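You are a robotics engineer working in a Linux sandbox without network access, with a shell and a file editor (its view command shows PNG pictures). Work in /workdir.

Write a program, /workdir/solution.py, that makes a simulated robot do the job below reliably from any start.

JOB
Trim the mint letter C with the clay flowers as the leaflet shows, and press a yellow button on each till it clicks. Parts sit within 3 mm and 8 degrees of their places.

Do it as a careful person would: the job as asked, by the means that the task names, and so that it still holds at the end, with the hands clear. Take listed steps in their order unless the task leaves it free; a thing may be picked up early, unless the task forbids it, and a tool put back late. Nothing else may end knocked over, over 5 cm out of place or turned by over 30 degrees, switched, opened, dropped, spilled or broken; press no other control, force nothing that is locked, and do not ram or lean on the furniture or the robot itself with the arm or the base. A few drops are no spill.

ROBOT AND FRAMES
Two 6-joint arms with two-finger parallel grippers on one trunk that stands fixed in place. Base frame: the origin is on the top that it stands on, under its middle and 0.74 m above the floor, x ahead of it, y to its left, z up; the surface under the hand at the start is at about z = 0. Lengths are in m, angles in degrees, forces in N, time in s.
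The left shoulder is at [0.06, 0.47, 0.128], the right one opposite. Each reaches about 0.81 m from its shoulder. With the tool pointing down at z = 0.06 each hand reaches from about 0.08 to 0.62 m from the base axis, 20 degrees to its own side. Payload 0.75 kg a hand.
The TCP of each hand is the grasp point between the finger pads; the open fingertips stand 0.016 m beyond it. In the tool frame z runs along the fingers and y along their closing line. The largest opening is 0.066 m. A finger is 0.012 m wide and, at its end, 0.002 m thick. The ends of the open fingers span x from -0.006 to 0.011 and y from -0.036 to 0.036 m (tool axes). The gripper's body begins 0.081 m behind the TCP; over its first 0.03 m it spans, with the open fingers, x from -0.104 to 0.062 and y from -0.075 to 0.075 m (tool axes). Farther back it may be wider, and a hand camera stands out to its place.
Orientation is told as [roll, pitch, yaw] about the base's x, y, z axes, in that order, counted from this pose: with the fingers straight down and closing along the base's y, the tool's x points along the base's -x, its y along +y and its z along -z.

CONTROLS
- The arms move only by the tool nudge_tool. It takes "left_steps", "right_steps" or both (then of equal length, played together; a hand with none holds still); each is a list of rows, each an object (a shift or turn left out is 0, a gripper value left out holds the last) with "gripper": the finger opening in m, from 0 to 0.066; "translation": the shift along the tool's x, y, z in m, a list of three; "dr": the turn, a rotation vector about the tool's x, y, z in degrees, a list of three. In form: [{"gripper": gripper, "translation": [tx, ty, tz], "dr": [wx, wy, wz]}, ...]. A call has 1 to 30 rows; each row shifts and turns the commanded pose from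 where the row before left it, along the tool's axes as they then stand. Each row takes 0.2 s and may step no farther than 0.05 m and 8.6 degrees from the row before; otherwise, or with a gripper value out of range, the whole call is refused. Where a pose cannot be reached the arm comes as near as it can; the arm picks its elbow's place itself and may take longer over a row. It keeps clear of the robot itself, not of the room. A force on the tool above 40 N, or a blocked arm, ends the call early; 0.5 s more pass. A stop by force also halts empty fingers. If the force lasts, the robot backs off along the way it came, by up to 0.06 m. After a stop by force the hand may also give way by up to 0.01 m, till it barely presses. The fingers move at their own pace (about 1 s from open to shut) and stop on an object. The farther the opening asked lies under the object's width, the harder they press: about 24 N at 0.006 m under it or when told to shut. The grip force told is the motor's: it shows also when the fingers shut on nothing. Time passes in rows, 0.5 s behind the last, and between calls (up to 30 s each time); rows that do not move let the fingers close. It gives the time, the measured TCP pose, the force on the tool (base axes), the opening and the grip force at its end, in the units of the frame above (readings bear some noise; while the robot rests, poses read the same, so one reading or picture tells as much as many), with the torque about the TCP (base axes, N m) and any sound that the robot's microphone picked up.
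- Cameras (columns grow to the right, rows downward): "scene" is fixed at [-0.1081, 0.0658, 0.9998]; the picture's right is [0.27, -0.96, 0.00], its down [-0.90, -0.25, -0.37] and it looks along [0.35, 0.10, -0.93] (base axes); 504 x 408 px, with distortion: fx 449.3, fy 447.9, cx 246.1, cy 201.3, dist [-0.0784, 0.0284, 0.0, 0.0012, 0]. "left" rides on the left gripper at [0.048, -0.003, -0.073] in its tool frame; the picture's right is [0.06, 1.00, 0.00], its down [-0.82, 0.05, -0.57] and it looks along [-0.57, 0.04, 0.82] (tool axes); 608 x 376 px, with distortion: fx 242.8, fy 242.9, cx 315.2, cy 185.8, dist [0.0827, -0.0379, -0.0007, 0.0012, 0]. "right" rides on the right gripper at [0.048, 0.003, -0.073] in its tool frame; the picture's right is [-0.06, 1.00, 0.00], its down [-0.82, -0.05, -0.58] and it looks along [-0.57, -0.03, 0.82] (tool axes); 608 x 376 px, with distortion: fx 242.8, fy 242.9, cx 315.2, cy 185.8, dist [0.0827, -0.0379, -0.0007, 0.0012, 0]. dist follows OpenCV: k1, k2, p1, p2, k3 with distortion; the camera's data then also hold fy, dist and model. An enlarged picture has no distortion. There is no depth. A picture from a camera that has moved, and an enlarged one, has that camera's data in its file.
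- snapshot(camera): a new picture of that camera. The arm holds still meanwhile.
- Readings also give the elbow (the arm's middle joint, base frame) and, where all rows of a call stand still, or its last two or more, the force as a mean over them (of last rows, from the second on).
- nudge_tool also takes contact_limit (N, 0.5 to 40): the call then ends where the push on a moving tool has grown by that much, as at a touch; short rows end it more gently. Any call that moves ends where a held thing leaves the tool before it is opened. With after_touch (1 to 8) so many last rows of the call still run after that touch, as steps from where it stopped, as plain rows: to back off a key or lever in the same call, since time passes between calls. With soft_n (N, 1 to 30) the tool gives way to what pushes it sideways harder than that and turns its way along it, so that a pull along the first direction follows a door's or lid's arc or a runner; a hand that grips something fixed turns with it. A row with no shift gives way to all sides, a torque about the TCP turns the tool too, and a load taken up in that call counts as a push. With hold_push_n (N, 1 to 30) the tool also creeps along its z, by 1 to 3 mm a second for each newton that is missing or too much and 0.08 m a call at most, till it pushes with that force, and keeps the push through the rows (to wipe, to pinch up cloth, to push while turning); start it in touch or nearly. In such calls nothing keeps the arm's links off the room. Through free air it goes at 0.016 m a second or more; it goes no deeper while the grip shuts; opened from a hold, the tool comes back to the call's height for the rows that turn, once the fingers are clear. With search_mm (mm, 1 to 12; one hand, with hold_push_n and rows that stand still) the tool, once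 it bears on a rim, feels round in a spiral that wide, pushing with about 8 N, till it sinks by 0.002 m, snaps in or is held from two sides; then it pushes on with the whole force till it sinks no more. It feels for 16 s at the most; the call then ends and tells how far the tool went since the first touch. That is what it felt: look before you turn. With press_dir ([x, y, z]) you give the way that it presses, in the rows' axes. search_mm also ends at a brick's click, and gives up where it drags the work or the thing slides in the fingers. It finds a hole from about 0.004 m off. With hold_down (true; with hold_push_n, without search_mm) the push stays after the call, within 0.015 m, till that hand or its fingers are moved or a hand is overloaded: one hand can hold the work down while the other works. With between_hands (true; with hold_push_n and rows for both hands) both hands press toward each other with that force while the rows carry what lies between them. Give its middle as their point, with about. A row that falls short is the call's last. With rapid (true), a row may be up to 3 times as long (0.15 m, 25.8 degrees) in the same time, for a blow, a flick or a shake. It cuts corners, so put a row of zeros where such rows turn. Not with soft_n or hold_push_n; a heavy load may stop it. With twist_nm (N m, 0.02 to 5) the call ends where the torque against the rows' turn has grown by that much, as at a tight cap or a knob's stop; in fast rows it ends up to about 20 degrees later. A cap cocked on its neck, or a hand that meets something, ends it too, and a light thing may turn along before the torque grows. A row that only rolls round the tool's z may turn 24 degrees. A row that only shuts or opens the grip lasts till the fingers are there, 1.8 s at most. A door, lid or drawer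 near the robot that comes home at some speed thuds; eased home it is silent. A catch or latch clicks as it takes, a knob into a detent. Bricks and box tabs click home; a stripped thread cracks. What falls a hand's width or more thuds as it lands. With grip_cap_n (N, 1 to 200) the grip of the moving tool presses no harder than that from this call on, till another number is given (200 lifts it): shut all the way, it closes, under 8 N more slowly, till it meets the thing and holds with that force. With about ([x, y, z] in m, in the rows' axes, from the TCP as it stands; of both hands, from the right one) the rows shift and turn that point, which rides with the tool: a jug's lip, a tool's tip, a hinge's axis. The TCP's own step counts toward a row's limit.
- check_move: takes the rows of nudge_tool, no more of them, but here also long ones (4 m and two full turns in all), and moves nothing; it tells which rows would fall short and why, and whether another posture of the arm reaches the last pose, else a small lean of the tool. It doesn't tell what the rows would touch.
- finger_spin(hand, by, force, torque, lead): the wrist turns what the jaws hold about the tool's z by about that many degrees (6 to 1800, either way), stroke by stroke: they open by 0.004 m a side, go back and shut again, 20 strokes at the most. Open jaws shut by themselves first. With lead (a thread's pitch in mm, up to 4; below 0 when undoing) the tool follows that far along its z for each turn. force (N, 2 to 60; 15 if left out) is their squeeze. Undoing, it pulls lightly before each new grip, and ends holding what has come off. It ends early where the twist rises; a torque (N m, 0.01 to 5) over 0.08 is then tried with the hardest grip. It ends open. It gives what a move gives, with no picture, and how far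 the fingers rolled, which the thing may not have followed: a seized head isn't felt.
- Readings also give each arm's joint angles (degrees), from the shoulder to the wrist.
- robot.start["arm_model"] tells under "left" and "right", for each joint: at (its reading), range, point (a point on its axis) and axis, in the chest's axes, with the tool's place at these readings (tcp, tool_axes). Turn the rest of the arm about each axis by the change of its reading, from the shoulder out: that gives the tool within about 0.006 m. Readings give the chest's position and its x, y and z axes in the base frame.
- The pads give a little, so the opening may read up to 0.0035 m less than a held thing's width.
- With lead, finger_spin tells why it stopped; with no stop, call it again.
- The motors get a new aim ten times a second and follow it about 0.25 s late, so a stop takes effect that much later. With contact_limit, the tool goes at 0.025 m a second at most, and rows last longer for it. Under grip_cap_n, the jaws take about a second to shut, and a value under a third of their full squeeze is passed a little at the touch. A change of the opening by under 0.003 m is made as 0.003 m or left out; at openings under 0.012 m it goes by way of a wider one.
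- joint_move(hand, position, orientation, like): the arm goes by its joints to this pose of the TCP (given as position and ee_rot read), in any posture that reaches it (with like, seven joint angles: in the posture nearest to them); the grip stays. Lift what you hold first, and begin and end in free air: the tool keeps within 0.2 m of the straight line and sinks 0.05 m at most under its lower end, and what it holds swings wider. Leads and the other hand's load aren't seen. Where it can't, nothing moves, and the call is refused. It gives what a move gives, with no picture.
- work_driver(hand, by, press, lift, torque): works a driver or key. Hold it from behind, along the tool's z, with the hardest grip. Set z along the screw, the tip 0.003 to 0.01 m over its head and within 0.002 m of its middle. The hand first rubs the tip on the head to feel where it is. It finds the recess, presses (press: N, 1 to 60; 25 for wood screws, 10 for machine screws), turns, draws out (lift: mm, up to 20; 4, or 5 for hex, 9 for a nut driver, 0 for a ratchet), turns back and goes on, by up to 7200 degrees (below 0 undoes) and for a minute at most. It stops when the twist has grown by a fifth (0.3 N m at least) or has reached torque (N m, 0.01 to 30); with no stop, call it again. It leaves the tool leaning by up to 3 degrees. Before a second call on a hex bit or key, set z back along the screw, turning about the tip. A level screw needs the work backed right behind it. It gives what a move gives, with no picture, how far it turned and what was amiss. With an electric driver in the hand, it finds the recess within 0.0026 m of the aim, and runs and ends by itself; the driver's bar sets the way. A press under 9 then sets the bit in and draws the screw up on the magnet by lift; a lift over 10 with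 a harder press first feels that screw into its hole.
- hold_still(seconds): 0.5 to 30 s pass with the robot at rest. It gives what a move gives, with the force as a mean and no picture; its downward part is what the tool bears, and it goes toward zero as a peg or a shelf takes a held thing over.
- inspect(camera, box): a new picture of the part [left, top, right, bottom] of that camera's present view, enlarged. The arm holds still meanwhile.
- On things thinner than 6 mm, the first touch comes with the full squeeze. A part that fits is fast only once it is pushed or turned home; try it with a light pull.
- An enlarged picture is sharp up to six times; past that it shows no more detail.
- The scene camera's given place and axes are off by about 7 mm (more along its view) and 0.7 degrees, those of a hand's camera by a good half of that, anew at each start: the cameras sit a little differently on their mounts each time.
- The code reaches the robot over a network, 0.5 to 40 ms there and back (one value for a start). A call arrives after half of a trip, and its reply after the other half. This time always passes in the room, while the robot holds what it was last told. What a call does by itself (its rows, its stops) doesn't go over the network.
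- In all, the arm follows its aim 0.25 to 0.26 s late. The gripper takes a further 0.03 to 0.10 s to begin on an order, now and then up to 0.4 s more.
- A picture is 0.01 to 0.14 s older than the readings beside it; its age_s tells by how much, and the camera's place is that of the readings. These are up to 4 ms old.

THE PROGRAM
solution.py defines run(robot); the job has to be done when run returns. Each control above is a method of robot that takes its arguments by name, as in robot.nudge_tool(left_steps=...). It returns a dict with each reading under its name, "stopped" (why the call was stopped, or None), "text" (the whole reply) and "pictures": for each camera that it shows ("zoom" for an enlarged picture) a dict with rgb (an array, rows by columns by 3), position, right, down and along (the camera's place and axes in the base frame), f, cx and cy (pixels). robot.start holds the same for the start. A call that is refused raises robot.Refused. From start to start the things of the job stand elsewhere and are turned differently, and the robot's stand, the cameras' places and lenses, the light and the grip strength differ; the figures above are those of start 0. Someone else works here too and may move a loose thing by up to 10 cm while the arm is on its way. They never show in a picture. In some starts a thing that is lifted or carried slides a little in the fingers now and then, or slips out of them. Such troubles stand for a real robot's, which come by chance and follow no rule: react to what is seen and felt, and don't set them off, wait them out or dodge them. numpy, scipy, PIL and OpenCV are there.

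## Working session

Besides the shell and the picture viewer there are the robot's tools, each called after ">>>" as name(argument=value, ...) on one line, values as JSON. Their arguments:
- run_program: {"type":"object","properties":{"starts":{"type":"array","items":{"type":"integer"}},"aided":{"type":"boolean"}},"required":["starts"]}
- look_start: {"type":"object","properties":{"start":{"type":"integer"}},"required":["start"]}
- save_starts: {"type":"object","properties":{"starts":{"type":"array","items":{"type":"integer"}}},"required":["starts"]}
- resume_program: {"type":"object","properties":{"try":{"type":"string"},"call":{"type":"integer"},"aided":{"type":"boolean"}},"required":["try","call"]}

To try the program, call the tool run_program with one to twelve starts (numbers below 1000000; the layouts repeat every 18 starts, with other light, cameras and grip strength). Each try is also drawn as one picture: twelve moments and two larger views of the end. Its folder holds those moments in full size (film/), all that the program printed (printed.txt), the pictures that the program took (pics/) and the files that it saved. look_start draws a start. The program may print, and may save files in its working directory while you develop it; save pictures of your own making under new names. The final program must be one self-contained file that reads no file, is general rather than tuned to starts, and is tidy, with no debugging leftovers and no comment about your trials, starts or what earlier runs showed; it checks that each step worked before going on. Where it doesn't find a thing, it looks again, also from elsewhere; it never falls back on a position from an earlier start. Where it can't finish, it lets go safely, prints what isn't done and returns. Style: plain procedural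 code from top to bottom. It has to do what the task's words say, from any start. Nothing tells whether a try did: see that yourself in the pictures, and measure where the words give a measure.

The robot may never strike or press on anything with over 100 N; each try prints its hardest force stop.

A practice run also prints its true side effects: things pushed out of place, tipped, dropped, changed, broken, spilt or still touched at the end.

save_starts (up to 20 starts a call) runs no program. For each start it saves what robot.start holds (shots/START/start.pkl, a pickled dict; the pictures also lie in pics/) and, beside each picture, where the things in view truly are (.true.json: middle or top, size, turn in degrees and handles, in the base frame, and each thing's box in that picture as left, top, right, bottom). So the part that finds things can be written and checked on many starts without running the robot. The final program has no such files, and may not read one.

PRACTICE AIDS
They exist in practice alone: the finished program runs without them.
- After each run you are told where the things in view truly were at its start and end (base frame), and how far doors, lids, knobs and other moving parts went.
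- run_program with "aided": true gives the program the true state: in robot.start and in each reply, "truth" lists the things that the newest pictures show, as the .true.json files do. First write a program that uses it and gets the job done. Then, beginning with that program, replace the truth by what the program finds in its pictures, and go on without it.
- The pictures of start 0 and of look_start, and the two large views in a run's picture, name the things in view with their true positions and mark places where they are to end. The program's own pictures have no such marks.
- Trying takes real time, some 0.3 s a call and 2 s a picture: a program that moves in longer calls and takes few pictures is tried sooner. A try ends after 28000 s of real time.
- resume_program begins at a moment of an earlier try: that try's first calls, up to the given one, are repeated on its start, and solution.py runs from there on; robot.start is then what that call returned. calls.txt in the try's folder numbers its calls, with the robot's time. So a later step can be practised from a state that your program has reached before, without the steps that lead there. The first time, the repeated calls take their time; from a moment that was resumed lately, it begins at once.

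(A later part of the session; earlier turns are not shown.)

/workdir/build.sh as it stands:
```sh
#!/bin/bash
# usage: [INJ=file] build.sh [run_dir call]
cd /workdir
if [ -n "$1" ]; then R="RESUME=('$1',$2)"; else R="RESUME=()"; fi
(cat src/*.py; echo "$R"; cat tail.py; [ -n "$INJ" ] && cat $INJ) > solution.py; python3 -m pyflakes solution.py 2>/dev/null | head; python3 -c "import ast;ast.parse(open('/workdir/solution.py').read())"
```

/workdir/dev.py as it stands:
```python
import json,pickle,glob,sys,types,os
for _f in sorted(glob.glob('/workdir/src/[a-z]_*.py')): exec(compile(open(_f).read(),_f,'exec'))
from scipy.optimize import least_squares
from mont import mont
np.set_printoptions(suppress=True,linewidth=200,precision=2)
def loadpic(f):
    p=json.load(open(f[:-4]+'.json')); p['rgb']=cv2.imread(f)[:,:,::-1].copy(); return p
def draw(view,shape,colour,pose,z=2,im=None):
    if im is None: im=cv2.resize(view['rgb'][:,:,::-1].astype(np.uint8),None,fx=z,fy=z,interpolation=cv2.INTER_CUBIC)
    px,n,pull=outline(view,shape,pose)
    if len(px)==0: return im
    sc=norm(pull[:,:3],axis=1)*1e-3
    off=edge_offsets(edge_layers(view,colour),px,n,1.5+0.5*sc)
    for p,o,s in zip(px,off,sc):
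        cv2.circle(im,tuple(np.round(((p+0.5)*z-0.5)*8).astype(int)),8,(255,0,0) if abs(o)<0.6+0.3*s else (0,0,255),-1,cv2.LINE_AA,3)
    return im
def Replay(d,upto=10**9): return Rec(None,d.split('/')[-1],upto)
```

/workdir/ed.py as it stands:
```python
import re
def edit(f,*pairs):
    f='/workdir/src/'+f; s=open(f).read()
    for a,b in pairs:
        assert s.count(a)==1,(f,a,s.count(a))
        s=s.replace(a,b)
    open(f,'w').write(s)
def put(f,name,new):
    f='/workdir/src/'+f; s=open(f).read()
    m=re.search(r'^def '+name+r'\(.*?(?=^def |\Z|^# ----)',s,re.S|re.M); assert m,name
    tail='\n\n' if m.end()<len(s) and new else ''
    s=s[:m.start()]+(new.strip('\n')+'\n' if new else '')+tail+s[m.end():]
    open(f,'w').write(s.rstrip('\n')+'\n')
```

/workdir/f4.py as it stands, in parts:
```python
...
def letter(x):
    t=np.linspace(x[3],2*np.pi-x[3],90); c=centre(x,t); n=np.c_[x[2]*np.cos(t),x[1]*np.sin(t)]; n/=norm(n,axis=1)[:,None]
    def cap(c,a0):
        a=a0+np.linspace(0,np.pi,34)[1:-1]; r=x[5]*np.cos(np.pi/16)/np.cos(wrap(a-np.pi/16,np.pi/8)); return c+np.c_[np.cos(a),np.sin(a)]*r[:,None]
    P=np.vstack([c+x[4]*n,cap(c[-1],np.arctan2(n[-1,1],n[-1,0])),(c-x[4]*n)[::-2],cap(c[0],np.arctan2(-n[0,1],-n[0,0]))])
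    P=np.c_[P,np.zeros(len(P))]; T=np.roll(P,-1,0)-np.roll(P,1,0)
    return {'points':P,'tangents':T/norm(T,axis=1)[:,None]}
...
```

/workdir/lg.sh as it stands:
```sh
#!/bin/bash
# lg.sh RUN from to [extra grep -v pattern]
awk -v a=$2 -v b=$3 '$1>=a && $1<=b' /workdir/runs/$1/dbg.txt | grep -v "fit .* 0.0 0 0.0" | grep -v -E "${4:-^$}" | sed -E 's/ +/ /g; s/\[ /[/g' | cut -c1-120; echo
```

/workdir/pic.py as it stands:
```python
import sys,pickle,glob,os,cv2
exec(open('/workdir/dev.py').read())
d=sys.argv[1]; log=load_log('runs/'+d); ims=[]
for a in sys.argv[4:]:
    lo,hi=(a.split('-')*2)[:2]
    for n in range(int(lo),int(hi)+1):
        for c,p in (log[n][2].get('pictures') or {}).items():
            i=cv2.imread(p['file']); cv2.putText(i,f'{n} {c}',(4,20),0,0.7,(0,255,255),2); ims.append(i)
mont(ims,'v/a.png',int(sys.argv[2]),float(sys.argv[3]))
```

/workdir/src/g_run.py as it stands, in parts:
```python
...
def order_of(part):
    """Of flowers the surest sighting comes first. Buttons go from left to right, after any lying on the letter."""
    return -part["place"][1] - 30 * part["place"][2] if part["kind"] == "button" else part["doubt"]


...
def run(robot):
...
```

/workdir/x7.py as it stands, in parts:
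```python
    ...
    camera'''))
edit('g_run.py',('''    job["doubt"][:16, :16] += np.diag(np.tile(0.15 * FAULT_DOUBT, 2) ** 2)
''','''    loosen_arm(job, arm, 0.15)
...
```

>>> run_program(starts=[919,915,923,924,925,926,927,928,929,937,945,955], aided=false)

```text
start 919: the program ran to its end; ended at 734 s after 628 calls; force stops 0; side effects: none; picture: runs/029_start919/film.png
truly, at the start (base frame, m): pegged cee letter middle [0.24, -0.087, 0.024], turned -97.0 degrees; large clay flower middle [-0.029, -0.291, 0.005], turned -152.0 degrees; small clay flower middle [0.275, 0.137, 0.005], turned -168.0 degrees; large clay flower middle [0.132, 0.288, 0.005], turned -94.0 degrees; small clay flower middle [0.096, -0.205, 0.005], turned -68.0 degrees; large clay flower middle [0.106, 0.053, 0.005], turned -170.0 degrees; small clay flower middle [0.245, 0.243, 0.005], turned -132.0 degrees; flower button middle [0.209, 0.028, 0.007], turned -98.0 degrees; flower button middle [0.095, -0.128, 0.007], turned 84.0 degrees; flower button middle [0.2, 0.081, 0.007], turned -41.0 degrees; flower button middle [0.051, -0.074, 0.007], turned 60.0 degrees; flower button middle [0.058, -0.275, 0.007], turned 83.0 degrees; leaflet middle [0.506, -0.064, 0.133], turned -90.0 degrees
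truly, at the end (base frame, m): pegged cee letter middle [0.24, -0.094, 0.024], turned -96.0 degrees; large clay flower middle [0.289, -0.143, 0.036], turned 24.0 degrees; small clay flower middle [0.309, -0.096, 0.036], turned -155.0 degrees; large clay flower middle [0.271, -0.056, 0.036], turned 53.0 degrees; small clay flower middle [0.216, -0.05, 0.036], turned -6.0 degrees; large clay flower middle [0.171, -0.081, 0.036], turned -126.0 degrees; small clay flower middle [0.182, -0.133, 0.036], turned -158.0 degrees; flower button middle [0.171, -0.081, 0.047], turned 138.0 degrees; flower button middle [0.216, -0.05, 0.047], turned 66.0 degrees; flower button middle [0.182, -0.133, 0.047], turned -99.0 degrees; flower button middle [0.271, -0.056, 0.047], turned 8.0 degrees; flower button middle [0.309, -0.095, 0.047], turned -50.0 degrees; flower button middle [0.288, -0.144, 0.047], turned -52.0 degrees

start 915: the program ran to its end; ended at 671 s after 594 calls; force stops 0; side effects: none; picture: runs/029_start915/film.png
truly, at the start (base frame, m): pegged cee letter middle [0.22, -0.075, 0.024], turned -70.0 degrees; large clay flower middle [0.248, -0.258, 0.005], turned -127.0 degrees; small clay flower middle [0.391, -0.038, 0.005], turned 137.0 degrees; large clay flower middle [0.35, 0.148, 0.005], turned -175.0 degrees; small clay flower middle [0.454, -0.33, 0.005], turned 13.0 degrees; large clay flower middle [0.216, 0.113, 0.005], turned 169.0 degrees; small clay flower middle [0.11, 0.115, 0.005], turned 145.0 degrees; flower button middle [0.33, 0.097, 0.007], turned -87.0 degrees; flower button middle [0.32, 0.213, 0.007], turned 88.0 degrees; flower button middle [0.154, 0.056, 0.007], turned 75.0 degrees; flower button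 middle [0.32, -0.205, 0.007], turned -86.0 degrees; flower button middle [0.069, -0.204, 0.007], turned -63.0 degrees; flower button middle [0.161, -0.215, 0.007], turned -47.0 degrees; leaflet middle [0.581, 0.042, 0.133], turned -92.0 degrees
truly, at the end (base frame, m): pegged cee letter middle [0.218, -0.077, 0.024], turned -73.0 degrees; large clay flower middle [0.282, -0.104, 0.036], turned 138.0 degrees; small clay flower middle [0.282, -0.051, 0.036], turned 106.0 degrees; large clay flower middle [0.233, -0.03, 0.036], turned 19.0 degrees; small clay flower middle [0.18, -0.046, 0.036], turned 167.0 degrees; large clay flower middle [0.15, -0.093, 0.036], turned 137.0 degrees; small clay flower middle [0.18, -0.136, 0.036], turned -103.0 degrees; flower button middle [0.179, -0.046, 0.047], turned -70.0 degrees; flower button middle [0.232, -0.03, 0.047], turned -145.0 degrees; flower button middle [0.283, -0.051, 0.047], turned 5.0 degrees; flower button middle [0.15, -0.092, 0.047], turned 78.0 degrees; flower button middle [0.282, -0.104, 0.047], turned 159.0 degrees; flower button middle [0.18, -0.136, 0.047], turned 106.0 degrees
Mishap: the large white flower was lost from sight

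start 923: the program ran to its end; ended at 681 s after 554 calls; force stops 0; side effects: none; picture: runs/029_start923/film.png
truly, at the start (base frame, m): pegged cee letter middle [0.249, -0.045, 0.024], turned -80.0 degrees; large clay flower middle [0.316, -0.39, 0.005], turned 72.0 degrees; small clay flower middle [0.084, -0.173, 0.005], turned 50.0 degrees; large clay flower middle [0.318, 0.142, 0.005], turned 71.0 degrees; small clay flower middle [0.192, -0.275, 0.005], turned 0.0 degrees; large clay flower middle [0.424, -0.411, 0.005], turned 3.0 degrees; small clay flower middle [0.196, 0.104, 0.005], turned -40.0 degrees; flower button middle [0.252, 0.092, 0.007], turned -35.0 degrees; flower button middle [0.41, 0.11, 0.007], turned -7.0 degrees; flower button middle [0.327, 0.211, 0.007], turned 63.0 degrees; flower button middle [0.187, -0.208, 0.007], turned 56.0 degrees; flower button middle [0.391, -0.093, 0.007], turned 64.0 degrees; flower button middle [0.094, -0.308, 0.007], turned -41.0 degrees; leaflet middle [0.588, 0.021, 0.133], turned -86.0 degrees
truly, at the end (base frame, m): pegged cee letter middle [0.246, -0.043, 0.024], turned -79.0 degrees; large clay flower middle [0.307, -0.077, 0.036], turned 11.0 degrees; small clay flower middle [0.314, -0.025, 0.036], turned -19.0 degrees; large clay flower middle [0.266, 0.002, 0.036], turned 101.0 degrees; small clay flower middle [0.212, -0.009, 0.036], turned 39.0 degrees; large clay flower middle [0.178, -0.051, 0.036], turned -139.0 degrees; small clay flower middle [0.203, -0.097, 0.036], turned 101.0 degrees; flower button middle [0.313, -0.025, 0.047], turned 26.0 degrees; flower button middle [0.211, -0.009, 0.047], turned -42.0 degrees; flower button middle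 [0.266, 0.002, 0.047], turned -152.0 degrees; flower button middle [0.307, -0.078, 0.047], turned -49.0 degrees; flower button middle [0.177, -0.051, 0.047], turned -36.0 degrees; flower button middle [0.202, -0.098, 0.047], turned 107.0 degrees
Mishap: the large pink flower was lost from sight

start 924: the program ran to its end; ended at 689 s after 571 calls; force stops 0; side effects: none; picture: runs/029_start924/film.png
truly, at the start (base frame, m): pegged cee letter middle [0.364, -0.01, 0.024], turned -90.0 degrees; large clay flower middle [0.47, -0.359, 0.005], turned 106.0 degrees; small clay flower middle [0.216, -0.066, 0.005], turned -173.0 degrees; large clay flower middle [0.351, 0.129, 0.005], turned 170.0 degrees; small clay flower middle [0.284, -0.223, 0.005], turned 21.0 degrees; large clay flower middle [0.172, -0.305, 0.005], turned 1.0 degrees; small clay flower middle [0.456, 0.137, 0.005], turned -172.0 degrees; flower button middle [0.394, 0.238, 0.007], turned 177.0 degrees; flower button middle [0.163, 0.164, 0.007], turned 62.0 degrees; flower button middle [0.507, 0.027, 0.007], turned 149.0 degrees; flower button middle [0.197, 0.064, 0.007], turned 85.0 degrees; flower button middle [0.415, -0.205, 0.007], turned 125.0 degrees; flower button middle [0.345, -0.176, 0.007], turned 11.0 degrees; leaflet middle [0.641, -0.066, 0.133], turned -88.0 degrees
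truly, at the end (base frame, m): pegged cee letter middle [0.361, -0.006, 0.024], turned -89.0 degrees; large clay flower middle [0.415, -0.05, 0.036], turned 60.0 degrees; small clay flower middle [0.429, 0.0, 0.036], turned -179.0 degrees; large clay flower middle [0.388, 0.035, 0.036], turned -120.0 degrees; small clay flower middle [0.332, 0.034, 0.036], turned 62.0 degrees; large clay flower middle [0.291, -0.002, 0.036], turned 151.0 degrees; small clay flower middle [0.308, -0.052, 0.036], turned 150.0 degrees; flower button middle [0.332, 0.034, 0.047], turned 43.0 degrees; flower button middle [0.388, 0.035, 0.047], turned -144.0 degrees; flower button middle [0.43, 0.0, 0.047], turned 171.0 degrees; flower button middle [0.291, -0.002, 0.047], turned -173.0 degrees; flower button middle [0.415, -0.05, 0.047], turned 106.0 degrees; flower button middle [0.308, -0.052, 0.047], turned 179.0 degrees

start 925: the program ran to its end; ended at 670 s after 543 calls; force stops 0; side effects: none; picture: runs/029_start925/film.png
truly, at the start (base frame, m): pegged cee letter middle [0.3, -0.041, 0.024], turned -90.0 degrees; large clay flower middle [0.27, -0.197, 0.005], turned -173.0 degrees; small clay flower middle [0.403, -0.202, 0.005], turned -114.0 degrees; large clay flower middle [0.389, 0.291, 0.005], turned -162.0 degrees; small clay flower middle [0.277, -0.341, 0.005], turned -129.0 degrees; large clay flower middle [0.118, -0.138, 0.005], turned 135.0 degrees; small clay flower middle [0.229, 0.082, 0.005], turned 43.0 degrees; flower button middle [0.459, -0.03, 0.007], turned -147.0 degrees; flower button middle [0.106, 0.19, 0.007], turned -120.0 degrees; flower button middle [0.257, 0.136, 0.007], turned 75.0 degrees; flower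 button middle [0.097, 0.043, 0.007], turned 40.0 degrees; flower button middle [0.302, -0.43, 0.007], turned -31.0 degrees; flower button middle [0.323, -0.27, 0.007], turned -127.0 degrees; leaflet middle [0.589, -0.118, 0.133], turned -91.0 degrees
truly, at the end (base frame, m): pegged cee letter middle [0.297, -0.039, 0.024], turned -93.0 degrees; large clay flower middle [0.348, -0.086, 0.036], turned 59.0 degrees; small clay flower middle [0.367, -0.036, 0.036], turned -92.0 degrees; large clay flower middle [0.327, 0.001, 0.036], turned -64.0 degrees; small clay flower middle [0.272, 0.003, 0.036], turned -62.0 degrees; large clay flower middle [0.229, -0.03, 0.036], turned -122.0 degrees; small clay flower middle [0.242, -0.081, 0.036], turned 148.0 degrees; flower button middle [0.367, -0.037, 0.047], turned 160.0 degrees; flower button middle [0.271, 0.003, 0.047], turned 67.0 degrees; flower button middle [0.327, 0.001, 0.047], turned 160.0 degrees; flower button middle [0.228, -0.03, 0.047], turned 136.0 degrees; flower button middle [0.349, -0.086, 0.047], turned -94.0 degrees; flower button middle [0.242, -0.081, 0.047], turned 60.0 degrees

start 926: the program ran to its end; ended at 783 s after 617 calls; force stops 0; side effects: none; picture: runs/029_start926/film.png
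truly, at the start (base frame, m): pegged cee letter middle [0.341, -0.069, 0.024], turned -102.0 degrees; large clay flower middle [0.435, -0.25, 0.005], turned 53.0 degrees; small clay flower middle [0.276, 0.151, 0.005], turned 27.0 degrees; large clay flower middle [0.346, 0.298, 0.005], turned -46.0 degrees; small clay flower middle [0.173, -0.162, 0.005], turned -27.0 degrees; large clay flower middle [0.112, -0.052, 0.005], turned -38.0 degrees; small clay flower middle [0.469, 0.147, 0.005], turned -163.0 degrees; flower button middle [0.15, 0.14, 0.007], turned 4.0 degrees; flower button middle [0.347, 0.049, 0.007], turned -112.0 degrees; flower button middle [0.427, 0.221, 0.007], turned -31.0 degrees; flower button middle [0.392, 0.148, 0.007], turned 65.0 degrees; flower button middle [0.089, -0.231, 0.007], turned -165.0 degrees; flower button middle [0.316, -0.228, 0.007], turned 66.0 degrees; leaflet middle [0.63, 0.061, 0.133], turned -84.0 degrees
truly, at the end (base frame, m): pegged cee letter middle [0.341, -0.065, 0.024], turned -105.0 degrees; large clay flower middle [0.381, -0.122, 0.036], turned -44.0 degrees; small clay flower middle [0.409, -0.078, 0.036], turned 105.0 degrees; large clay flower middle [0.377, -0.034, 0.036], turned -16.0 degrees; small clay flower middle [0.325, -0.019, 0.036], turned -14.0 degrees; large clay flower middle [0.276, -0.042, 0.036], turned 136.0 degrees; small clay flower middle [0.278, -0.096, 0.036], turned -15.0 degrees; flower button middle [0.275, -0.042, 0.047], turned -144.0 degrees; flower button middle [0.409, -0.078, 0.047], turned 132.0 degrees; flower button middle [0.324, -0.019, 0.047], turned -135.0 degrees; flower button middle [0.378, -0.033, 0.047], turned -40.0 degrees; flower button middle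 [0.277, -0.095, 0.047], turned -43.0 degrees; flower button middle [0.381, -0.123, 0.047], turned -37.0 degrees

start 927: the program ran to its end; ended at 750 s after 566 calls; force stops 0; side effects: none; picture: runs/029_start927/film.png
truly, at the start (base frame, m): pegged cee letter middle [0.285, -0.106, 0.024], turned -75.0 degrees; large clay flower middle [0.286, -0.329, 0.005], turned 70.0 degrees; small clay flower middle [0.372, 0.126, 0.005], turned -124.0 degrees; large clay flower middle [0.098, 0.131, 0.005], turned 142.0 degrees; small clay flower middle [0.087, -0.104, 0.005], turned 178.0 degrees; large clay flower middle [0.079, -0.217, 0.005], turned 104.0 degrees; small clay flower middle [0.11, 0.309, 0.005], turned 101.0 degrees; flower button middle [0.21, 0.021, 0.007], turned -90.0 degrees; flower button middle [0.202, 0.156, 0.007], turned -134.0 degrees; flower button middle [0.165, -0.236, 0.007], turned 97.0 degrees; flower button middle [-0.032, -0.214, 0.007], turned 111.0 degrees; flower button middle [0.12, -0.352, 0.007], turned -4.0 degrees; flower button middle [0.381, 0.017, 0.007], turned 50.0 degrees; leaflet middle [0.534, 0.004, 0.133], turned -93.0 degrees
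truly, at the end (base frame, m): pegged cee letter middle [0.283, -0.107, 0.024], turned -74.0 degrees; large clay flower middle [0.346, -0.135, 0.036], turned 45.0 degrees; small clay flower middle [0.348, -0.084, 0.036], turned -134.0 degrees; large clay flower middle [0.299, -0.061, 0.036], turned -105.0 degrees; small clay flower middle [0.246, -0.075, 0.036], turned 15.0 degrees; large clay flower middle [0.215, -0.12, 0.036], turned -164.0 degrees; small clay flower middle [0.244, -0.164, 0.036], turned 45.0 degrees; flower button middle [0.245, -0.075, 0.047], turned 122.0 degrees; flower button middle [0.299, -0.06, 0.047], turned 18.0 degrees; flower button middle [0.346, -0.136, 0.047], turned 33.0 degrees; flower button middle [0.215, -0.12, 0.047], turned -169.0 degrees; flower button middle [0.243, -0.165, 0.047], turned 145.0 degrees; flower button middle [0.348, -0.083, 0.047], turned -11.0 degrees

start 928: the program ran to its end; ended at 714 s after 567 calls; force stops 0; side effects: none; picture: runs/029_start928/film.png
truly, at the start (base frame, m): pegged cee letter middle [0.28, -0.009, 0.024], turned 120.0 degrees; large clay flower middle [0.283, -0.391, 0.005], turned 92.0 degrees; small clay flower middle [0.152, 0.173, 0.005], turned 41.0 degrees; large clay flower middle [0.373, 0.183, 0.005], turned 18.0 degrees; small clay flower middle [0.49, -0.263, 0.005], turned 126.0 degrees; large clay flower middle [0.137, -0.226, 0.005], turned -147.0 degrees; small clay flower middle [0.245, 0.199, 0.005], turned 105.0 degrees; flower button middle [0.228, 0.137, 0.007], turned 21.0 degrees; flower button middle [0.305, 0.167, 0.007], turned 119.0 degrees; flower button middle [0.073, 0.07, 0.007], turned 121.0 degrees; flower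 button middle [0.064, -0.276, 0.007], turned -46.0 degrees; flower button middle [0.074, -0.061, 0.007], turned -21.0 degrees; flower button middle [0.069, -0.215, 0.007], turned -165.0 degrees; leaflet middle [0.552, 0.022, 0.133], turned -93.0 degrees
truly, at the end (base frame, m): pegged cee letter middle [0.277, -0.01, 0.024], turned 121.0 degrees; large clay flower middle [0.208, 0.002, 0.036], turned -89.0 degrees; small clay flower middle [0.22, -0.05, 0.036], turned 1.0 degrees; large clay flower middle [0.274, -0.059, 0.036], turned -30.0 degrees; small clay flower middle [0.321, -0.031, 0.036], turned 153.0 degrees; large clay flower middle [0.338, 0.022, 0.036], turned 121.0 degrees; small clay flower middle [0.299, 0.057, 0.036], turned -120.0 degrees; flower button middle [0.339, 0.021, 0.047], turned 84.0 degrees; flower button middle [0.299, 0.057, 0.047], turned -105.0 degrees; flower button middle [0.207, 0.001, 0.047], turned -150.0 degrees; flower button middle [0.274, -0.059, 0.047], turned 135.0 degrees; flower button middle [0.321, -0.03, 0.047], turned -46.0 degrees; flower button middle [0.22, -0.05, 0.047], turned -43.0 degrees

start 929: the program ran to its end; ended at 865 s after 700 calls; force stops 0; side effects: none; picture: runs/029_start929/film.png
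truly, at the start (base frame, m): pegged cee letter middle [0.365, -0.171, 0.024], turned 5.0 degrees; large clay flower middle [0.247, -0.349, 0.005], turned 87.0 degrees; small clay flower middle [0.322, 0.042, 0.005], turned -87.0 degrees; large clay flower middle [0.335, -0.025, 0.005], turned -88.0 degrees; small clay flower middle [0.331, -0.338, 0.005], turned 95.0 degrees; large clay flower middle [0.419, -0.422, 0.005], turned 22.0 degrees; small clay flower middle [0.321, 0.138, 0.005], turned 150.0 degrees; flower button middle [0.208, 0.059, 0.007], turned -68.0 degrees; flower button middle [0.25, -0.149, 0.007], turned 161.0 degrees; flower button middle [0.367, 0.268, 0.007], turned -179.0 degrees; flower button middle [0.217, -0.29, 0.007], turned 74.0 degrees; flower button middle [0.187, -0.076, 0.007], turned -8.0 degrees; flower button middle [0.402, -0.03, 0.007], turned -179.0 degrees; leaflet middle [0.571, -0.043, 0.133], turned -90.0 degrees
truly, at the end (base frame, m): pegged cee letter middle [0.365, -0.173, 0.024], turned 7.0 degrees; large clay flower middle [0.403, -0.115, 0.036], turned 128.0 degrees; small clay flower middle [0.352, -0.105, 0.036], turned -22.0 degrees; large clay flower middle [0.322, -0.15, 0.036], turned 127.0 degrees; small clay flower middle [0.328, -0.205, 0.036], turned -113.0 degrees; large clay flower middle [0.368, -0.243, 0.036], turned -83.0 degrees; small clay flower middle [0.417, -0.221, 0.036], turned 126.0 degrees; flower button middle [0.352, -0.105, 0.047], turned -47.0 degrees; flower button middle [0.416, -0.221, 0.047], turned 78.0 degrees; flower button middle [0.404, -0.115, 0.047], turned -45.0 degrees; flower button middle [0.368, -0.242, 0.047], turned -56.0 degrees; flower button middle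 [0.328, -0.205, 0.047], turned 129.0 degrees; flower button middle [0.322, -0.15, 0.047], turned 82.0 degrees
Mishap: the large white flower was lost from sight

start 937: the program ran to its end; ended at 711 s after 595 calls; force stops 0; side effects: none; picture: runs/029_start937/film.png
truly, at the start (base frame, m): pegged cee letter middle [0.24, -0.087, 0.024], turned -97.0 degrees; large clay flower middle [-0.029, -0.291, 0.005], turned -152.0 degrees; small clay flower middle [0.275, 0.137, 0.005], turned -168.0 degrees; large clay flower middle [0.132, 0.288, 0.005], turned -94.0 degrees; small clay flower middle [0.096, -0.205, 0.005], turned -68.0 degrees; large clay flower middle [0.106, 0.053, 0.005], turned -170.0 degrees; small clay flower middle [0.245, 0.243, 0.005], turned -132.0 degrees; flower button middle [0.209, 0.028, 0.007], turned -98.0 degrees; flower button middle [0.095, -0.128, 0.007], turned 84.0 degrees; flower button middle [0.2, 0.081, 0.007], turned -41.0 degrees; flower button middle [0.051, -0.074, 0.007], turned 60.0 degrees; flower button middle [0.058, -0.275, 0.007], turned 83.0 degrees; leaflet middle [0.506, -0.064, 0.133], turned -90.0 degrees
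truly, at the end (base frame, m): pegged cee letter middle [0.243, -0.088, 0.024], turned -95.0 degrees; large clay flower middle [0.293, -0.137, 0.036], turned 25.0 degrees; small clay flower middle [0.313, -0.089, 0.036], turned -153.0 degrees; large clay flower middle [0.275, -0.05, 0.036], turned 55.0 degrees; small clay flower middle [0.22, -0.045, 0.036], turned -5.0 degrees; large clay flower middle [0.175, -0.077, 0.036], turned -125.0 degrees; small clay flower middle [0.186, -0.128, 0.036], turned -158.0 degrees; flower button middle [0.175, -0.077, 0.047], turned 141.0 degrees; flower button middle [0.274, -0.05, 0.047], turned 66.0 degrees; flower button middle [0.186, -0.129, 0.047], turned -96.0 degrees; flower button middle [0.219, -0.045, 0.047], turned 36.0 degrees; flower button middle [0.313, -0.089, 0.047], turned -63.0 degrees; flower button middle [0.293, -0.138, 0.047], turned -62.0 degrees
Mishap: the small pink flower doesn't lie right in the fingers

start 945: the program ran to its end; ended at 813 s after 635 calls; force stops 0; side effects: none; picture: runs/029_start945/film.png
truly, at the start (base frame, m): pegged cee letter middle [0.285, -0.106, 0.024], turned -75.0 degrees; large clay flower middle [0.286, -0.329, 0.005], turned 70.0 degrees; small clay flower middle [0.372, 0.126, 0.005], turned -124.0 degrees; large clay flower middle [0.098, 0.131, 0.005], turned 142.0 degrees; small clay flower middle [0.087, -0.104, 0.005], turned 178.0 degrees; large clay flower middle [0.079, -0.217, 0.005], turned 104.0 degrees; small clay flower middle [0.11, 0.309, 0.005], turned 101.0 degrees; flower button middle [0.21, 0.021, 0.007], turned -90.0 degrees; flower button middle [0.202, 0.156, 0.007], turned -134.0 degrees; flower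 button middle [0.165, -0.236, 0.007], turned 97.0 degrees; flower button middle [-0.032, -0.214, 0.007], turned 111.0 degrees; flower button middle [0.12, -0.352, 0.007], turned -4.0 degrees; flower button middle [0.381, 0.017, 0.007], turned 50.0 degrees; leaflet middle [0.534, 0.004, 0.133], turned -93.0 degrees
truly, at the end (base frame, m): pegged cee letter middle [0.284, -0.113, 0.024], turned -74.0 degrees; large clay flower middle [0.348, -0.14, 0.036], turned 47.0 degrees; small clay flower middle [0.349, -0.088, 0.036], turned 106.0 degrees; large clay flower middle [0.3, -0.066, 0.036], turned -104.0 degrees; small clay flower middle [0.247, -0.082, 0.036], turned 16.0 degrees; large clay flower middle [0.217, -0.127, 0.036], turned -164.0 degrees; small clay flower middle [0.246, -0.171, 0.036], turned 166.0 degrees; flower button middle [0.246, -0.082, 0.047], turned 128.0 degrees; flower button middle [0.299, -0.066, 0.047], turned 19.0 degrees; flower button middle [0.348, -0.141, 0.047], turned 18.0 degrees; flower button middle [0.216, -0.127, 0.047], turned -158.0 degrees; flower button middle [0.246, -0.171, 0.047], turned -177.0 degrees; flower button middle [0.349, -0.088, 0.047], turned -6.0 degrees
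Mishap: the yellow button was lost from sight

start 955: the program ran to its end; ended at 824 s after 627 calls; force stops 0; side effects: none; picture: runs/029_start955/film.png
truly, at the start (base frame, m): pegged cee letter middle [0.24, -0.087, 0.024], turned -97.0 degrees; large clay flower middle [-0.029, -0.291, 0.005], turned -152.0 degrees; small clay flower middle [0.275, 0.137, 0.005], turned -168.0 degrees; large clay flower middle [0.132, 0.288, 0.005], turned -94.0 degrees; small clay flower middle [0.096, -0.205, 0.005], turned -68.0 degrees; large clay flower middle [0.106, 0.053, 0.005], turned -170.0 degrees; small clay flower middle [0.245, 0.243, 0.005], turned -132.0 degrees; flower button middle [0.209, 0.028, 0.007], turned -98.0 degrees; flower button middle [-0.012, 0.076, 0.007], turned 93.0 degrees; flower button middle [0.095, -0.128, 0.007], turned 84.0 degrees; flower button middle [0.2, 0.081, 0.007], turned -41.0 degrees; flower button middle [0.058, -0.275, 0.007], turned 83.0 degrees; leaflet middle [0.506, -0.064, 0.133], turned -90.0 degrees
truly, at the end (base frame, m): pegged cee letter middle [0.238, -0.089, 0.024], turned -96.0 degrees; large clay flower middle [0.287, -0.139, 0.036], turned 24.0 degrees; small clay flower middle [0.307, -0.091, 0.036], turned 25.0 degrees; large clay flower middle [0.27, -0.051, 0.036], turned 54.0 degrees; small clay flower middle [0.215, -0.046, 0.036], turned -36.0 degrees; large clay flower middle [0.17, -0.076, 0.036], turned -126.0 degrees; small clay flower middle [0.18, -0.128, 0.036], turned -156.0 degrees; flower button middle [0.27, -0.051, 0.047], turned -115.0 degrees; flower button middle [0.215, -0.046, 0.047], turned 69.0 degrees; flower button middle [0.308,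 -0.091, 0.047], turned 25.0 degrees; flower button middle [0.18, -0.128, 0.047], turned 143.0 degrees; flower button middle [0.17, -0.076, 0.047], turned 106.0 degrees; flower button middle [0.286, -0.14, 0.047], turned -49.0 degrees
Mishap: the small pink flower was lost from sight
Mishap: the yellow button was lost from sight
```

```bash
cd /workdir && python3 summ.py 029_start919 029_start929 029_start937 029_start955 029_start926 029_start945; grep -c REJECT runs/029_*/dbg.txt | tr '\n' ' '; grep -h PLAN runs/029_*/dbg.txt | grep -E "\[ *-" ; export OMP_NUM_THREADS=1 OPENBLAS_NUM_THREADS=1; (python3 z6.py sv1.pkl sv3.pkl > o1.txt & python3 z6.py sv2.pkl > o2.txt; wait); cat o1.txt o2.txt | grep -o -E "\('[a-z]+', '[a-z]+', \[-[^)]*\)"
```

```text
== 029_start919
39 p4 lpi 101,54 l 24 |..G Mmm s
77 p2 lpu 130,290 l 24 |....G Mm s
119 p0 lwh -40,-293 r 0 |..G Mmm s
159 p5 spu 242,242 l -32 |..G Mmmmmm s
213 p3 swh 86,-204 r 0 |..G Mmm s
254 p1 spi 272,133 l -32 |..G Mmmmm Mmmm Mmmmmmmm s s s s s s s
368 p3 bye -18,78 l 32 |..G Mmmm F8! s
410 p2 bye 197,78 l 24 |..G Mmmm F8! s
450 p4 bye 205,27 r 8 |..G Mmmmmmmm F8 F12! s
504 p1 bye 48,-70 r -32 |...G Mmmmm F8! s
547 p5 bye 92,-125 r 0 |...G Mmmm F8 F12! s
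587 p0 bye 53,-273 r 0 |..G Mmmmm F8! s
== 029_start929
38 p4 lpi 411,-429 r 0 |..G Mmm s
76 p2 lpu 332,-28 r 8 |..G Mmmmmm s
127 p0 lwh 239,-351 r -8 | <<134 the large white flower was lost from sight>>
153 p0 lwh 278,-266 r -16 |..G Mmmm s
195 p5 spu 318,134 l 8 relay |..G down
217 p5 spu 160,-10 r 0 |...G Mm s
256 p3 swh -153,149 l 16 relay |
313 p3 swh 331,-337 r 0 |.....G Mmm s
358 p1 spi 321,39 r -24 |...G Mmmmmmm s s s s s s s
433 p1 bye 367,268 l 16 relay |....G down
461 p1 bye 204,55 r -16 |...G Mmmm F8! s
503 p0 bye 290,0 r -16 |..G Mmmm F8! s
540 p2 bye 399,-31 r 16 |...G Mmmm F8! s
582 p3 bye 184,-77 r 0 |..G Mmmm F8! S(619 1.0 -0.52 -0.69 -1.46 | -0.29 -0.08 -1.54)
619 p5 bye 248,-150 r 0 |...G Mmmmm F8! s
662 p4 bye 216,-294 r 0 |..G Mmmm F8! s
== 029_start937
39 p4 lpi 107,50 l 24 |..G Mmm s
77 p2 lpu 131,288 l 24 |..G Mmmm s
118 p0 lwh -37,-290 r 0 |..G Mmmmm s
164 p5 spu 242,242 l -32 |...G Mmmm s
212 p3 swh 90,-205 r 0 |..G Mmmm s
256 p1 spi 272,137 l -32 |...Ghh <<272 the small pink flower doesn't lie right in the fingers>> Mmmm Mmm Mmm s S(338 0.97  1.67  0.16 -0.33 | -0.87 -0.33 -0.27) s s s s s
354 p3 bye 197,82 l 16 |..G Mm F8! s
387 p2 bye -14,77 l 32 |..G Mmmmm F8! s
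431 p4 bye 205,28 r 8 |...G Mmm F8! s
470 p1 bye 48,-73 r -32 |...G Mmmmmm F8! s
515 p5 bye 92,-124 r 0 |..G Mmm F8! s
549 p0 bye 52,-272 r 0 |...G Mmmmmm F8! s
== 029_start955
44 p4 lpi 105,55 l 24 |..G Mm s
81 p2 lpu 131,289 l 24 |..G Mmm s
119 p0 lwh -37,-291 r 0 |..G Mm s
156 p5 spu 244,242 l -32 |..G Mmm s
201 p3 swh 90,-206 r 0 |...G Mmmm s
247 p1 spi 273,137 l -32 | <<257 the small pink flower was lost from sight>>
265 p1 spi 274,137 l 8 relay |..G down
286 p1 spi 300,40 r -16 |...G Mmmm s s s S(341 0.96 -0.91  1.3  -0.43 |  0.62 -0.25 -0.45) s s s
351 p3 bye 196,79 l 16 | <<359 the yellow button was lost from sight>> s s s s s s
380 p3 bye -15,74 l 32 |..G Mmmmmmmm F8! s
434 p2 bye 205,25 r -8 |.....G Mmmm F8! s
478 p4 bye 48,-75 r -32 |....G Mmmm F8! s
519 p1 bye 92,-126 r 0 |..G Mm F8! s
553 p5 bye 276,62 r -16 |..G Mmm F8! s
587 p0 bye 52,-275 r 0 |...G Mmmm F8! s
== 029_start926
38 p4 lpi 113,-59 r 8 |..G Mmm s
76 p2 lpu 348,291 l 32 |..G Mmmm s
118 p0 lwh 434,-258 r 8 |..G Mmm s
157 p5 spu 470,140 l 16 relay |..G down
181 p5 spu 200,20 r 8 |...G Mmm s
224 p3 swh 169,-170 r -8 |..G Mmm s
262 p1 spi 279,146 l 0 relay |...G down
286 p1 spi 200,20 r -16 |...G Mmmm s s s s s s s
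350 p3 bye 428,212 l 24 |...G Mmmmm F8! s
396 p2 bye 392,137 l 32 |...G Mmm F8! s
434 p4 bye 154,135 l 24 |..G Mmm F8! s
472 p1 bye 348,41 l 16 relay |..G down
495 p1 bye 200,20 r -16 |..G Mmm F8! s
531 p5 bye 86,-236 r 0 |...G Mmmmm F8! s
576 p0 bye 315,-237 r 8 |..G Mmmm F8! s
== 029_start945
38 p4 lpi 73,-223 r 0 |..G Mmmm s
79 p2 lpu 93,126 l 24 |...G Mmm s
120 p0 lwh 282,-335 r 0 |..Gh Mmmmmmm s
172 p5 spu 103,300 l 8 relay |...G down
196 p5 spu 290,20 r 8 |..G Mmmmmm s
247 p3 swh 83,-106 r 8 |....G Mmmmmm s
300 p1 spi 366,117 l 8 relay |..G down
323 p1 spi 290,30 r -16 |..G Mmmm s s s s s s s
385 p2 bye 195,149 l 24 |...G Mmmm F8! s
426 p3 bye 205,18 r 8 |..G Mmmmmmm F8 F12! s
479 p1 bye 374,14 r -16 |....G Mmm F8! s
517 p4 bye -37,-218 r 0 |...G Mmm F8 F12! s
555 p0 bye 162,-240 r 0 |..G Mm F8! S(586 1.0  0.39  0.62 -1.57 |  1.21 -1.33  0.57)
586 p5 bye 113,-360 r 24 | <<593 the yellow button was lost from sight>> s
600 p5 bye 200,-301 r 0 |..G Mmm F8! s
runs/029_start915/dbg.txt:0 runs/029_start919/dbg.txt:0 runs/029_start923/dbg.txt:0 runs/029_start924/dbg.txt:0 runs/029_start925/dbg.txt:0 runs/029_start926/dbg.txt:0 runs/029_start927/dbg.txt:0 runs/029_start928/dbg.txt:0 runs/029_start929/dbg.txt:0 runs/029_start937/dbg.txt:1 runs/029_start945/dbg.txt:0 runs/029_start955/dbg.txt:0 119 PLAN (0, 'large', 'white') [ -40. -293.    0.] right 0.0 None
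368 PLAN (3, 'button', 'yellow') [-18.  78.   0.] left 32.0 None
452 PLAN (4, 'button', 'yellow') [ -38. -219.    0.] right 0.0 None
256 PLAN (3, 'small', 'white') [-153.  149.    0.] left 16.0 [ 0.25 -0.02]
118 PLAN (0, 'large', 'white') [ -37. -290.    0.] right 0.0 None
387 PLAN (2, 'button', 'yellow') [-14.  77.   0.] left 32.0 None
517 PLAN (4, 'button', 'yellow') [ -37. -218.    0.] right 0.0 None
119 PLAN (0, 'large', 'white') [ -37. -291.    0.] right 0.0 None
380 PLAN (3, 'button', 'yellow') [-15.  74.   0.] left 32.0 None
('small', 'white', [-168.0, 586.0, 0.0], np.float64(0.8)
('large', 'white', [-135.0, 282.0, 0.0], np.float64(0.97)
('small', 'white', [-138.0, 159.0, 0.0], np.float64(0.6)
('small', 'white', [-139.0, 350.0, 0.0], np.float64(0.84)
('small', 'white', [-147.0, 152.0, 0.0], np.float64(0.54)
('small', 'white', [-146.0, 298.0, 0.0], np.float64(0.9)
('small', 'white', [-150.0, 151.0, 0.0], np.float64(0.67)
('large', 'white', [-104.0, 338.0, 0.0], np.float64(1.01)
('small', 'white', [-102.0, 149.0, 0.0], np.float64(0.75)
('small', 'white', [-178.0, 91.0, 0.0], np.float64(0.77)
('large', 'white', [-147.0, 285.0, 0.0], np.float64(1.01)
('small', 'white', [-149.0, 157.0, 0.0], np.float64(0.68)
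('large', 'white', [-97.0, 329.0, 0.0], np.float64(1.02)
('small', 'white', [-95.0, 138.0, 0.0], np.float64(0.66)
('small', 'white', [-163.0, 158.0, 0.0], np.float64(0.7)
('small', 'white', [-166.0, 322.0, 0.0], np.float64(0.43)
('large', 'white', [-137.0, 270.0, 0.0], np.float64(0.95)
('small', 'white', [-148.0, 160.0, 0.0], np.float64(0.61)
('small', 'white', [-146.0, 140.0, 0.0], np.float64(0.61)
('small', 'white', [-145.0, 357.0, 0.0], np.float64(0.82)
('large', 'white', [-102.0, 305.0, 0.0], np.float64(0.97)
('large', 'white', [-140.0, 284.0, 0.0], np.float64(1.09)
('small', 'white', [-151.0, 355.0, 0.0], np.float64(0.62)
('small', 'white', [-171.0, 77.0, 0.0], np.float64(0.75)
('small', 'white', [-160.0, 160.0, 0.0], np.float64(0.73)
('small', 'white', [-152.0, 377.0, 0.0], np.float64(0.67)
('small', 'white', [-152.0, 149.0, 0.0], np.float64(0.62)
('small', 'white', [-172.0, 67.0, 0.0], np.float64(0.73)
('small', 'white', [-178.0, 77.0, 0.0], np.float64(0.79)
('small', 'white', [-145.0, 286.0, 0.0], np.float64(1.0)
('large', 'white', [-143.0, 271.0, 0.0], np.float64(0.94)
('small', 'white', [-152.0, 148.0, 0.0], np.float64(0.62)
('large', 'white', [-100.0, 324.0, 0.0], np.float64(1.01)
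('small', 'white', [-96.0, 134.0, 0.0], np.float64(0.64)
('small', 'white', [-144.0, 368.0, 0.0], np.float64(0.81)
('small', 'white', [-143.0, 152.0, 0.0], np.float64(0.67)
('small', 'white', [-178.0, 80.0, 0.0], np.float64(0.79)
('small', 'white', [-153.0, 156.0, 0.0], np.float64(0.7)
('small', 'white', [-157.0, 156.0, 0.0], np.float64(0.69)
('small', 'white', [-173.0, 68.0, 0.0], np.float64(0.71)
('small', 'white', [-152.0, 159.0, 0.0], np.float64(0.53)
('small', 'white', [-152.0, 152.0, 0.0], np.float64(0.63)
('large', 'white', [-165.0, -269.0, 0.0], np.float64(1.06)
('small', 'white', [-156.0, 151.0, 0.0], np.float64(0.62)
('small', 'white', [-174.0, 71.0, 0.0], np.float64(0.64)
('small', 'white', [-142.0, 153.0, 0.0], np.float64(0.55)
```

```bash
cd /workdir && ./lg.sh 029_start929 256 313 "short|steer|fit" | head -30; python3 pic.py 029_start929 3 0.7 257-277
```

```text
256 sits (5, 'small', 'purple') 0.97 93 [0.2 -0.31 -0.33] [-1.61 0.86 -0.6 ]
256 PLAN (3, 'small', 'white') [-153. 149. 0.] left 16.0 [0.25 -0.02]
260 round []
264 study small []
266 round []
268 round []
270 round []
273 round []
277 study small []
280 round [(None, 'white', [82.0, 588.0, 0.0], None), ('button', 'yellow', [366.0, 267.0, 0.0], None)]
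286 round [('small', 'pink', [324.0, 43.0, 0.0], None), ('button', 'yellow', [367.0, 268.0, 0.0], None)]
290 round [('button', 'yellow', [366.0, 267.0, 0.0], None), ('button', 'yellow', [207.0, 57.0, 0.0], None)]
297 round [('small', 'pink', [321.0, 40.0, 0.0], None), ('button', 'yellow', [207.0, 56.0, 0.0], None)]
301 round [('small', 'pink', [321.0, 39.0, 0.0], None), ('button', 'yellow', [206.0, 56.0, 0.0], None)]
304 study small []
305 round [(None, 'white', [343.0, 556.0, 0.0], None), ('button', 'yellow', [207.0, 57.0, 0.0], None)]
311 study small [(1.05, 2, 2), (1.05, 2, 2), (1.05, 2, 2)]
313 round [('button', 'yellow', [248.0, -150.0, 0.0], None), ('small', 'white', [331.0, -337.0, 0.0], False), ('button',
313 PLAN (3, 'small', 'white') [331. -337. 0.] right 0.0 None
```

View /workdir/v/a.png

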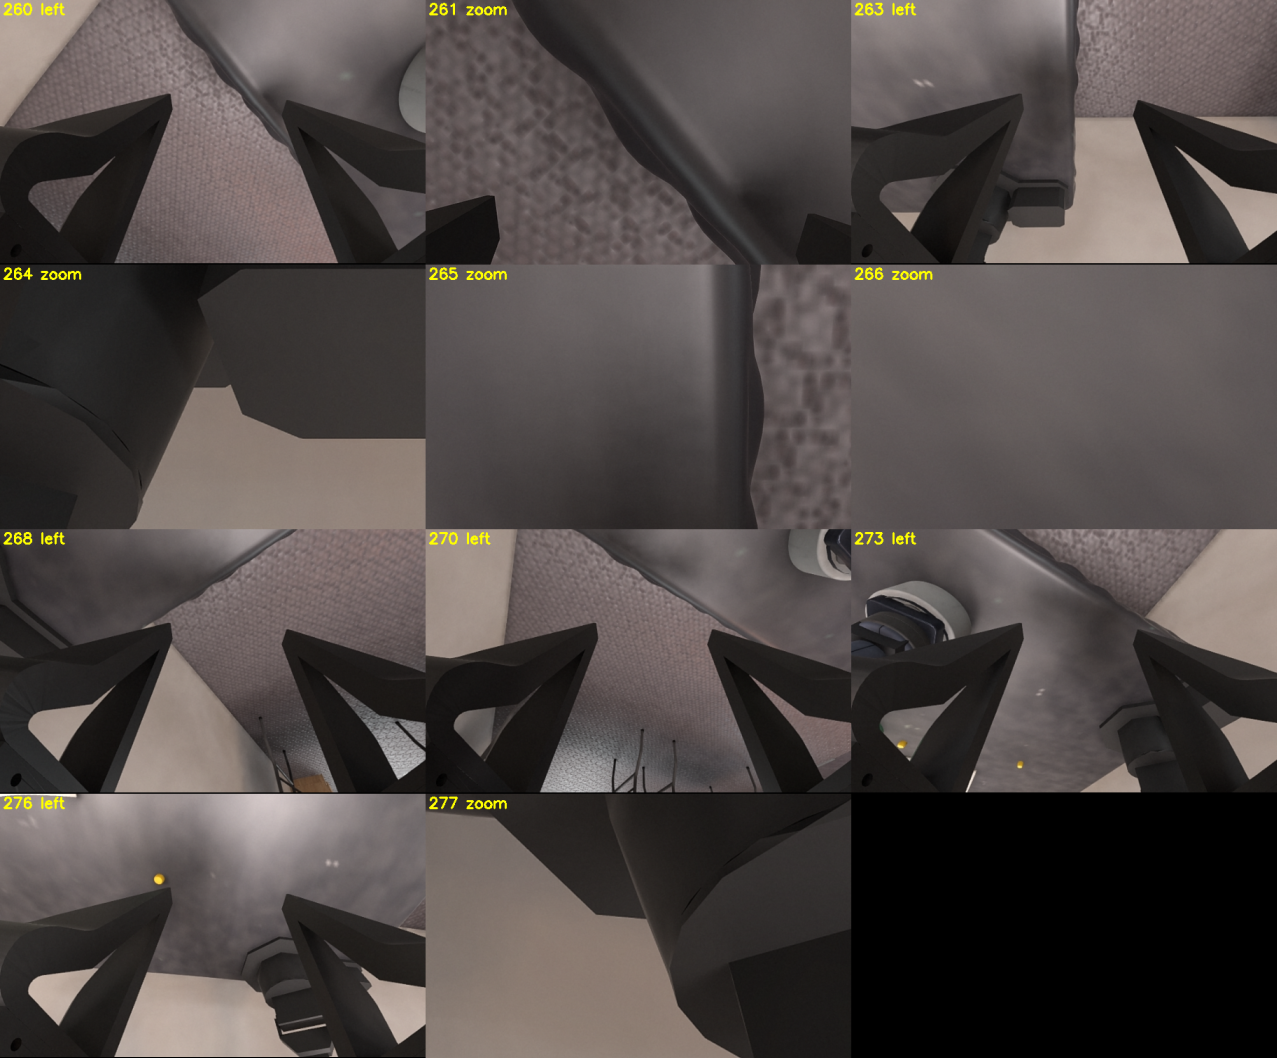

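```bash
cd /workdir && python3 - <<'E'
from ed import *
edit('g_run.py',
('''    """Of flowers the surest sighting comes first. Buttons go from left to right, after any lying on the letter."""
    return -part["place"][1] - 30 * part["place"][2] if part["kind"] == "button" else part["doubt"]
''','''    """Buttons go from left to right, after any lying on the letter.

    Of flowers the surest sighting comes first, and last any that may be a glint on the table's rear edge.
    """
    x, y, z = part["place"]
    return -y - 30 * z if part["kind"] == "button" else part["doubt"] + (x < -0.07)
'''))
E
./build.sh 028_start919 143; sed -n 138,148p runs/028_start919/calls.txt | cut -c1-150; cat > z8.py <<'E'
exec(open('/workdir/dev.py').read()); QUIET=True
ROBOT=R=Replay('runs/028_start919',143)
try: run(R)
except Done as e: print('done',e)
print('\n'.join(l for l in _LINES if 'PLAN' in l or 'MISHAP' in l))
E
python3 z8.py
```

```text
138 191.2 s snapshot
139 191.5 s inspect
140 193.5 s inspect
141 196.0 s nudge_tool
142 197.9 s nudge_tool
143 197.9 s inspect
144 200.8 s nudge_tool
145 206.2 s nudge_tool
146 206.2 s snapshot
147 206.5 s inspect
148 210.1 s nudge_tool
Mishap: the large white flower was lost from sight
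done (144, 'nudge_tool')
38 PLAN (4, 'large', 'pink') [101.  54.   0.] left 24.0 None
88 PLAN (2, 'large', 'purple') [129. 288.   0.] left 24.0 None
134 PLAN (0, 'large', 'white') [ -41. -294.    0.] right 0.0 None
143 MISHAP the large white flower was lost from sight
```

>>> resume_program(try="028_start919", call=143, aided=false)

```text
start 919: the program ran to its end; ended at 757 s after 443 calls; force stops 0; side effects: none; picture: runs/030_start919/film.png
truly, at the start (base frame, m): pegged cee letter middle [0.24, -0.087, 0.024], turned -97.0 degrees; large clay flower middle [-0.029, -0.291, 0.005], turned -152.0 degrees; small clay flower middle [0.275, 0.137, 0.005], turned -168.0 degrees; large clay flower middle [0.132, 0.288, 0.005], turned -94.0 degrees; small clay flower middle [0.096, -0.205, 0.005], turned -68.0 degrees; large clay flower middle [0.106, 0.053, 0.005], turned -170.0 degrees; small clay flower middle [0.245, 0.243, 0.005], turned -132.0 degrees; flower button middle [0.209, 0.028, 0.007], turned -98.0 degrees; flower button middle [0.095, -0.128, 0.007], turned 84.0 degrees; flower button middle [0.2, 0.081, 0.007], turned -41.0 degrees; flower button middle [0.051, -0.074, 0.007], turned 60.0 degrees; flower button middle [0.058, -0.275, 0.007], turned 83.0 degrees; leaflet middle [0.506, -0.064, 0.133], turned -90.0 degrees
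truly, at the end (base frame, m): pegged cee letter middle [0.239, -0.087, 0.024], turned -99.0 degrees; large clay flower middle [0.286, -0.139, 0.036], turned 22.0 degrees; small clay flower middle [0.309, -0.092, 0.036], turned -158.0 degrees; large clay flower middle [0.272, -0.051, 0.036], turned 50.0 degrees; small clay flower middle [0.218, -0.043, 0.036], turned -40.0 degrees; large clay flower middle [0.172, -0.071, 0.036], turned -129.0 degrees; small clay flower middle [0.18, -0.124, 0.036], turned -160.0 degrees; flower button middle [0.171, -0.071, 0.047], turned -3.0 degrees; flower button middle [0.218, -0.043, 0.047], turned 68.0 degrees; flower button middle [0.18, -0.124, 0.047], turned -112.0 degrees; flower button middle [0.273, -0.051, 0.047], turned 3.0 degrees; flower button middle [0.309, -0.092, 0.047], turned -64.0 degrees; flower button middle [0.285, -0.139, 0.047], turned -57.0 degrees
Mishap: the large white flower was lost from sight
```

```bash
cd /workdir && python3 summ.py 030_start919 | head -6; ./lg.sh 029_start937 262 276 "short|steer"; ./lg.sh 029_start955 247 265 "short|steer"; python3 pic.py 029_start955 3 0.7 249-258; cp v/a.png v/b.png;  python3 pic.py 029_start937 3 0.7 264-279
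```

```text
== 030_start919
38 p4 lpi 101,54 l 24 |..G Mmmmmmm s
88 p2 lpu 129,288 l 24 |...G Mmmmm s
134 p0 lwh -41,-294 r 0 | <<143 the large white flower was lost from sight>>
149 p0 lwh -109,-264 r 8 |..G Mmmm s
191 p5 spu 239,242 l -32 |...G Mm s
264 fit small 0.79 76 3.9
266 fit small 0.83 80 3.1
266 pick [273.96 139.01 0.17] [-0.16 0.52 -4.87] [-0.09 0.11 0.43]
268 fit small 0.61 59 3.3
268 pick [273.79 139.21 0.07] [0.04 0.57 -1.1 ] [-0.59 -0.12 0.05]
270 fit small 0.77 74 1.1
270 pick [273.52 139.84 -0.08] [0.25 1.62 -0.38] [-0.61 -0.18 0.95]
271 grip 0.0322 True
272 held 0.6 48 [0.82 0.69 -0.15] [4.48 1.55 4.83] 24 0.0322
272 held 0.45 38 [3.88 3.9 -4.56] [15.12 7.13 6.43] 6 0.0322
272 MISHAP the small pink flower doesn't lie right in the fingers
276 held 0.9 69 [0.49 -0.85 0.91] [0.48 -1.8 -0.64] 94 0.0322
276 held 0.92 70 [-0.37 -1.26 1.45] [-0.02 -1.37 -0.88] 5 0.0322

247 sits (3, 'small', 'white') 0.96 92 [-0.04 -0.47 -0.15] [-1.21 0.98 -0.27]
247 PLAN (1, 'small', 'pink') [273. 137. 0.] left -32.0 None
250 fit letter 1.0 34 6.2
250 fit large 0.0 0 2.5
251 study small [(0.86, 3, 2), (0.86, 3, 2), (0.86, 3, 2)]
251 round [('small', 'pink', [275.0, 137.0, 0.0], False)]
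252 fit small 0.7 67 8.0
252 room 0.0473
255 fit small 0.73 70 4.8
257 fit small 0.52 50 2.7
257 MISHAP the small pink flower was lost from sight
260 fit letter 1.0 23 2.4
260 fit small 0.82 46 7.1
260 fit large 0.84 21 5.6
260 round []
262 fit letter 0.82 31 5.9
262 fit small 0.88 57 5.2
262 fit large 0.31 30 2.4
262 fit small 0.8 39 3.0
263 study small [(1.04, 3, 1), (1.04, 3, 1), (1.03, 3, 1)]
265 round [('small', 'pink', [274.0, 137.0, 0.0], False), ('button', 'yellow', [196.0, 79.0, 0.0], None), ('button', 'ye
265 PLAN (1, 'small', 'pink') [274. 137. 0.] left 8.0 [0.3 0.04]
```

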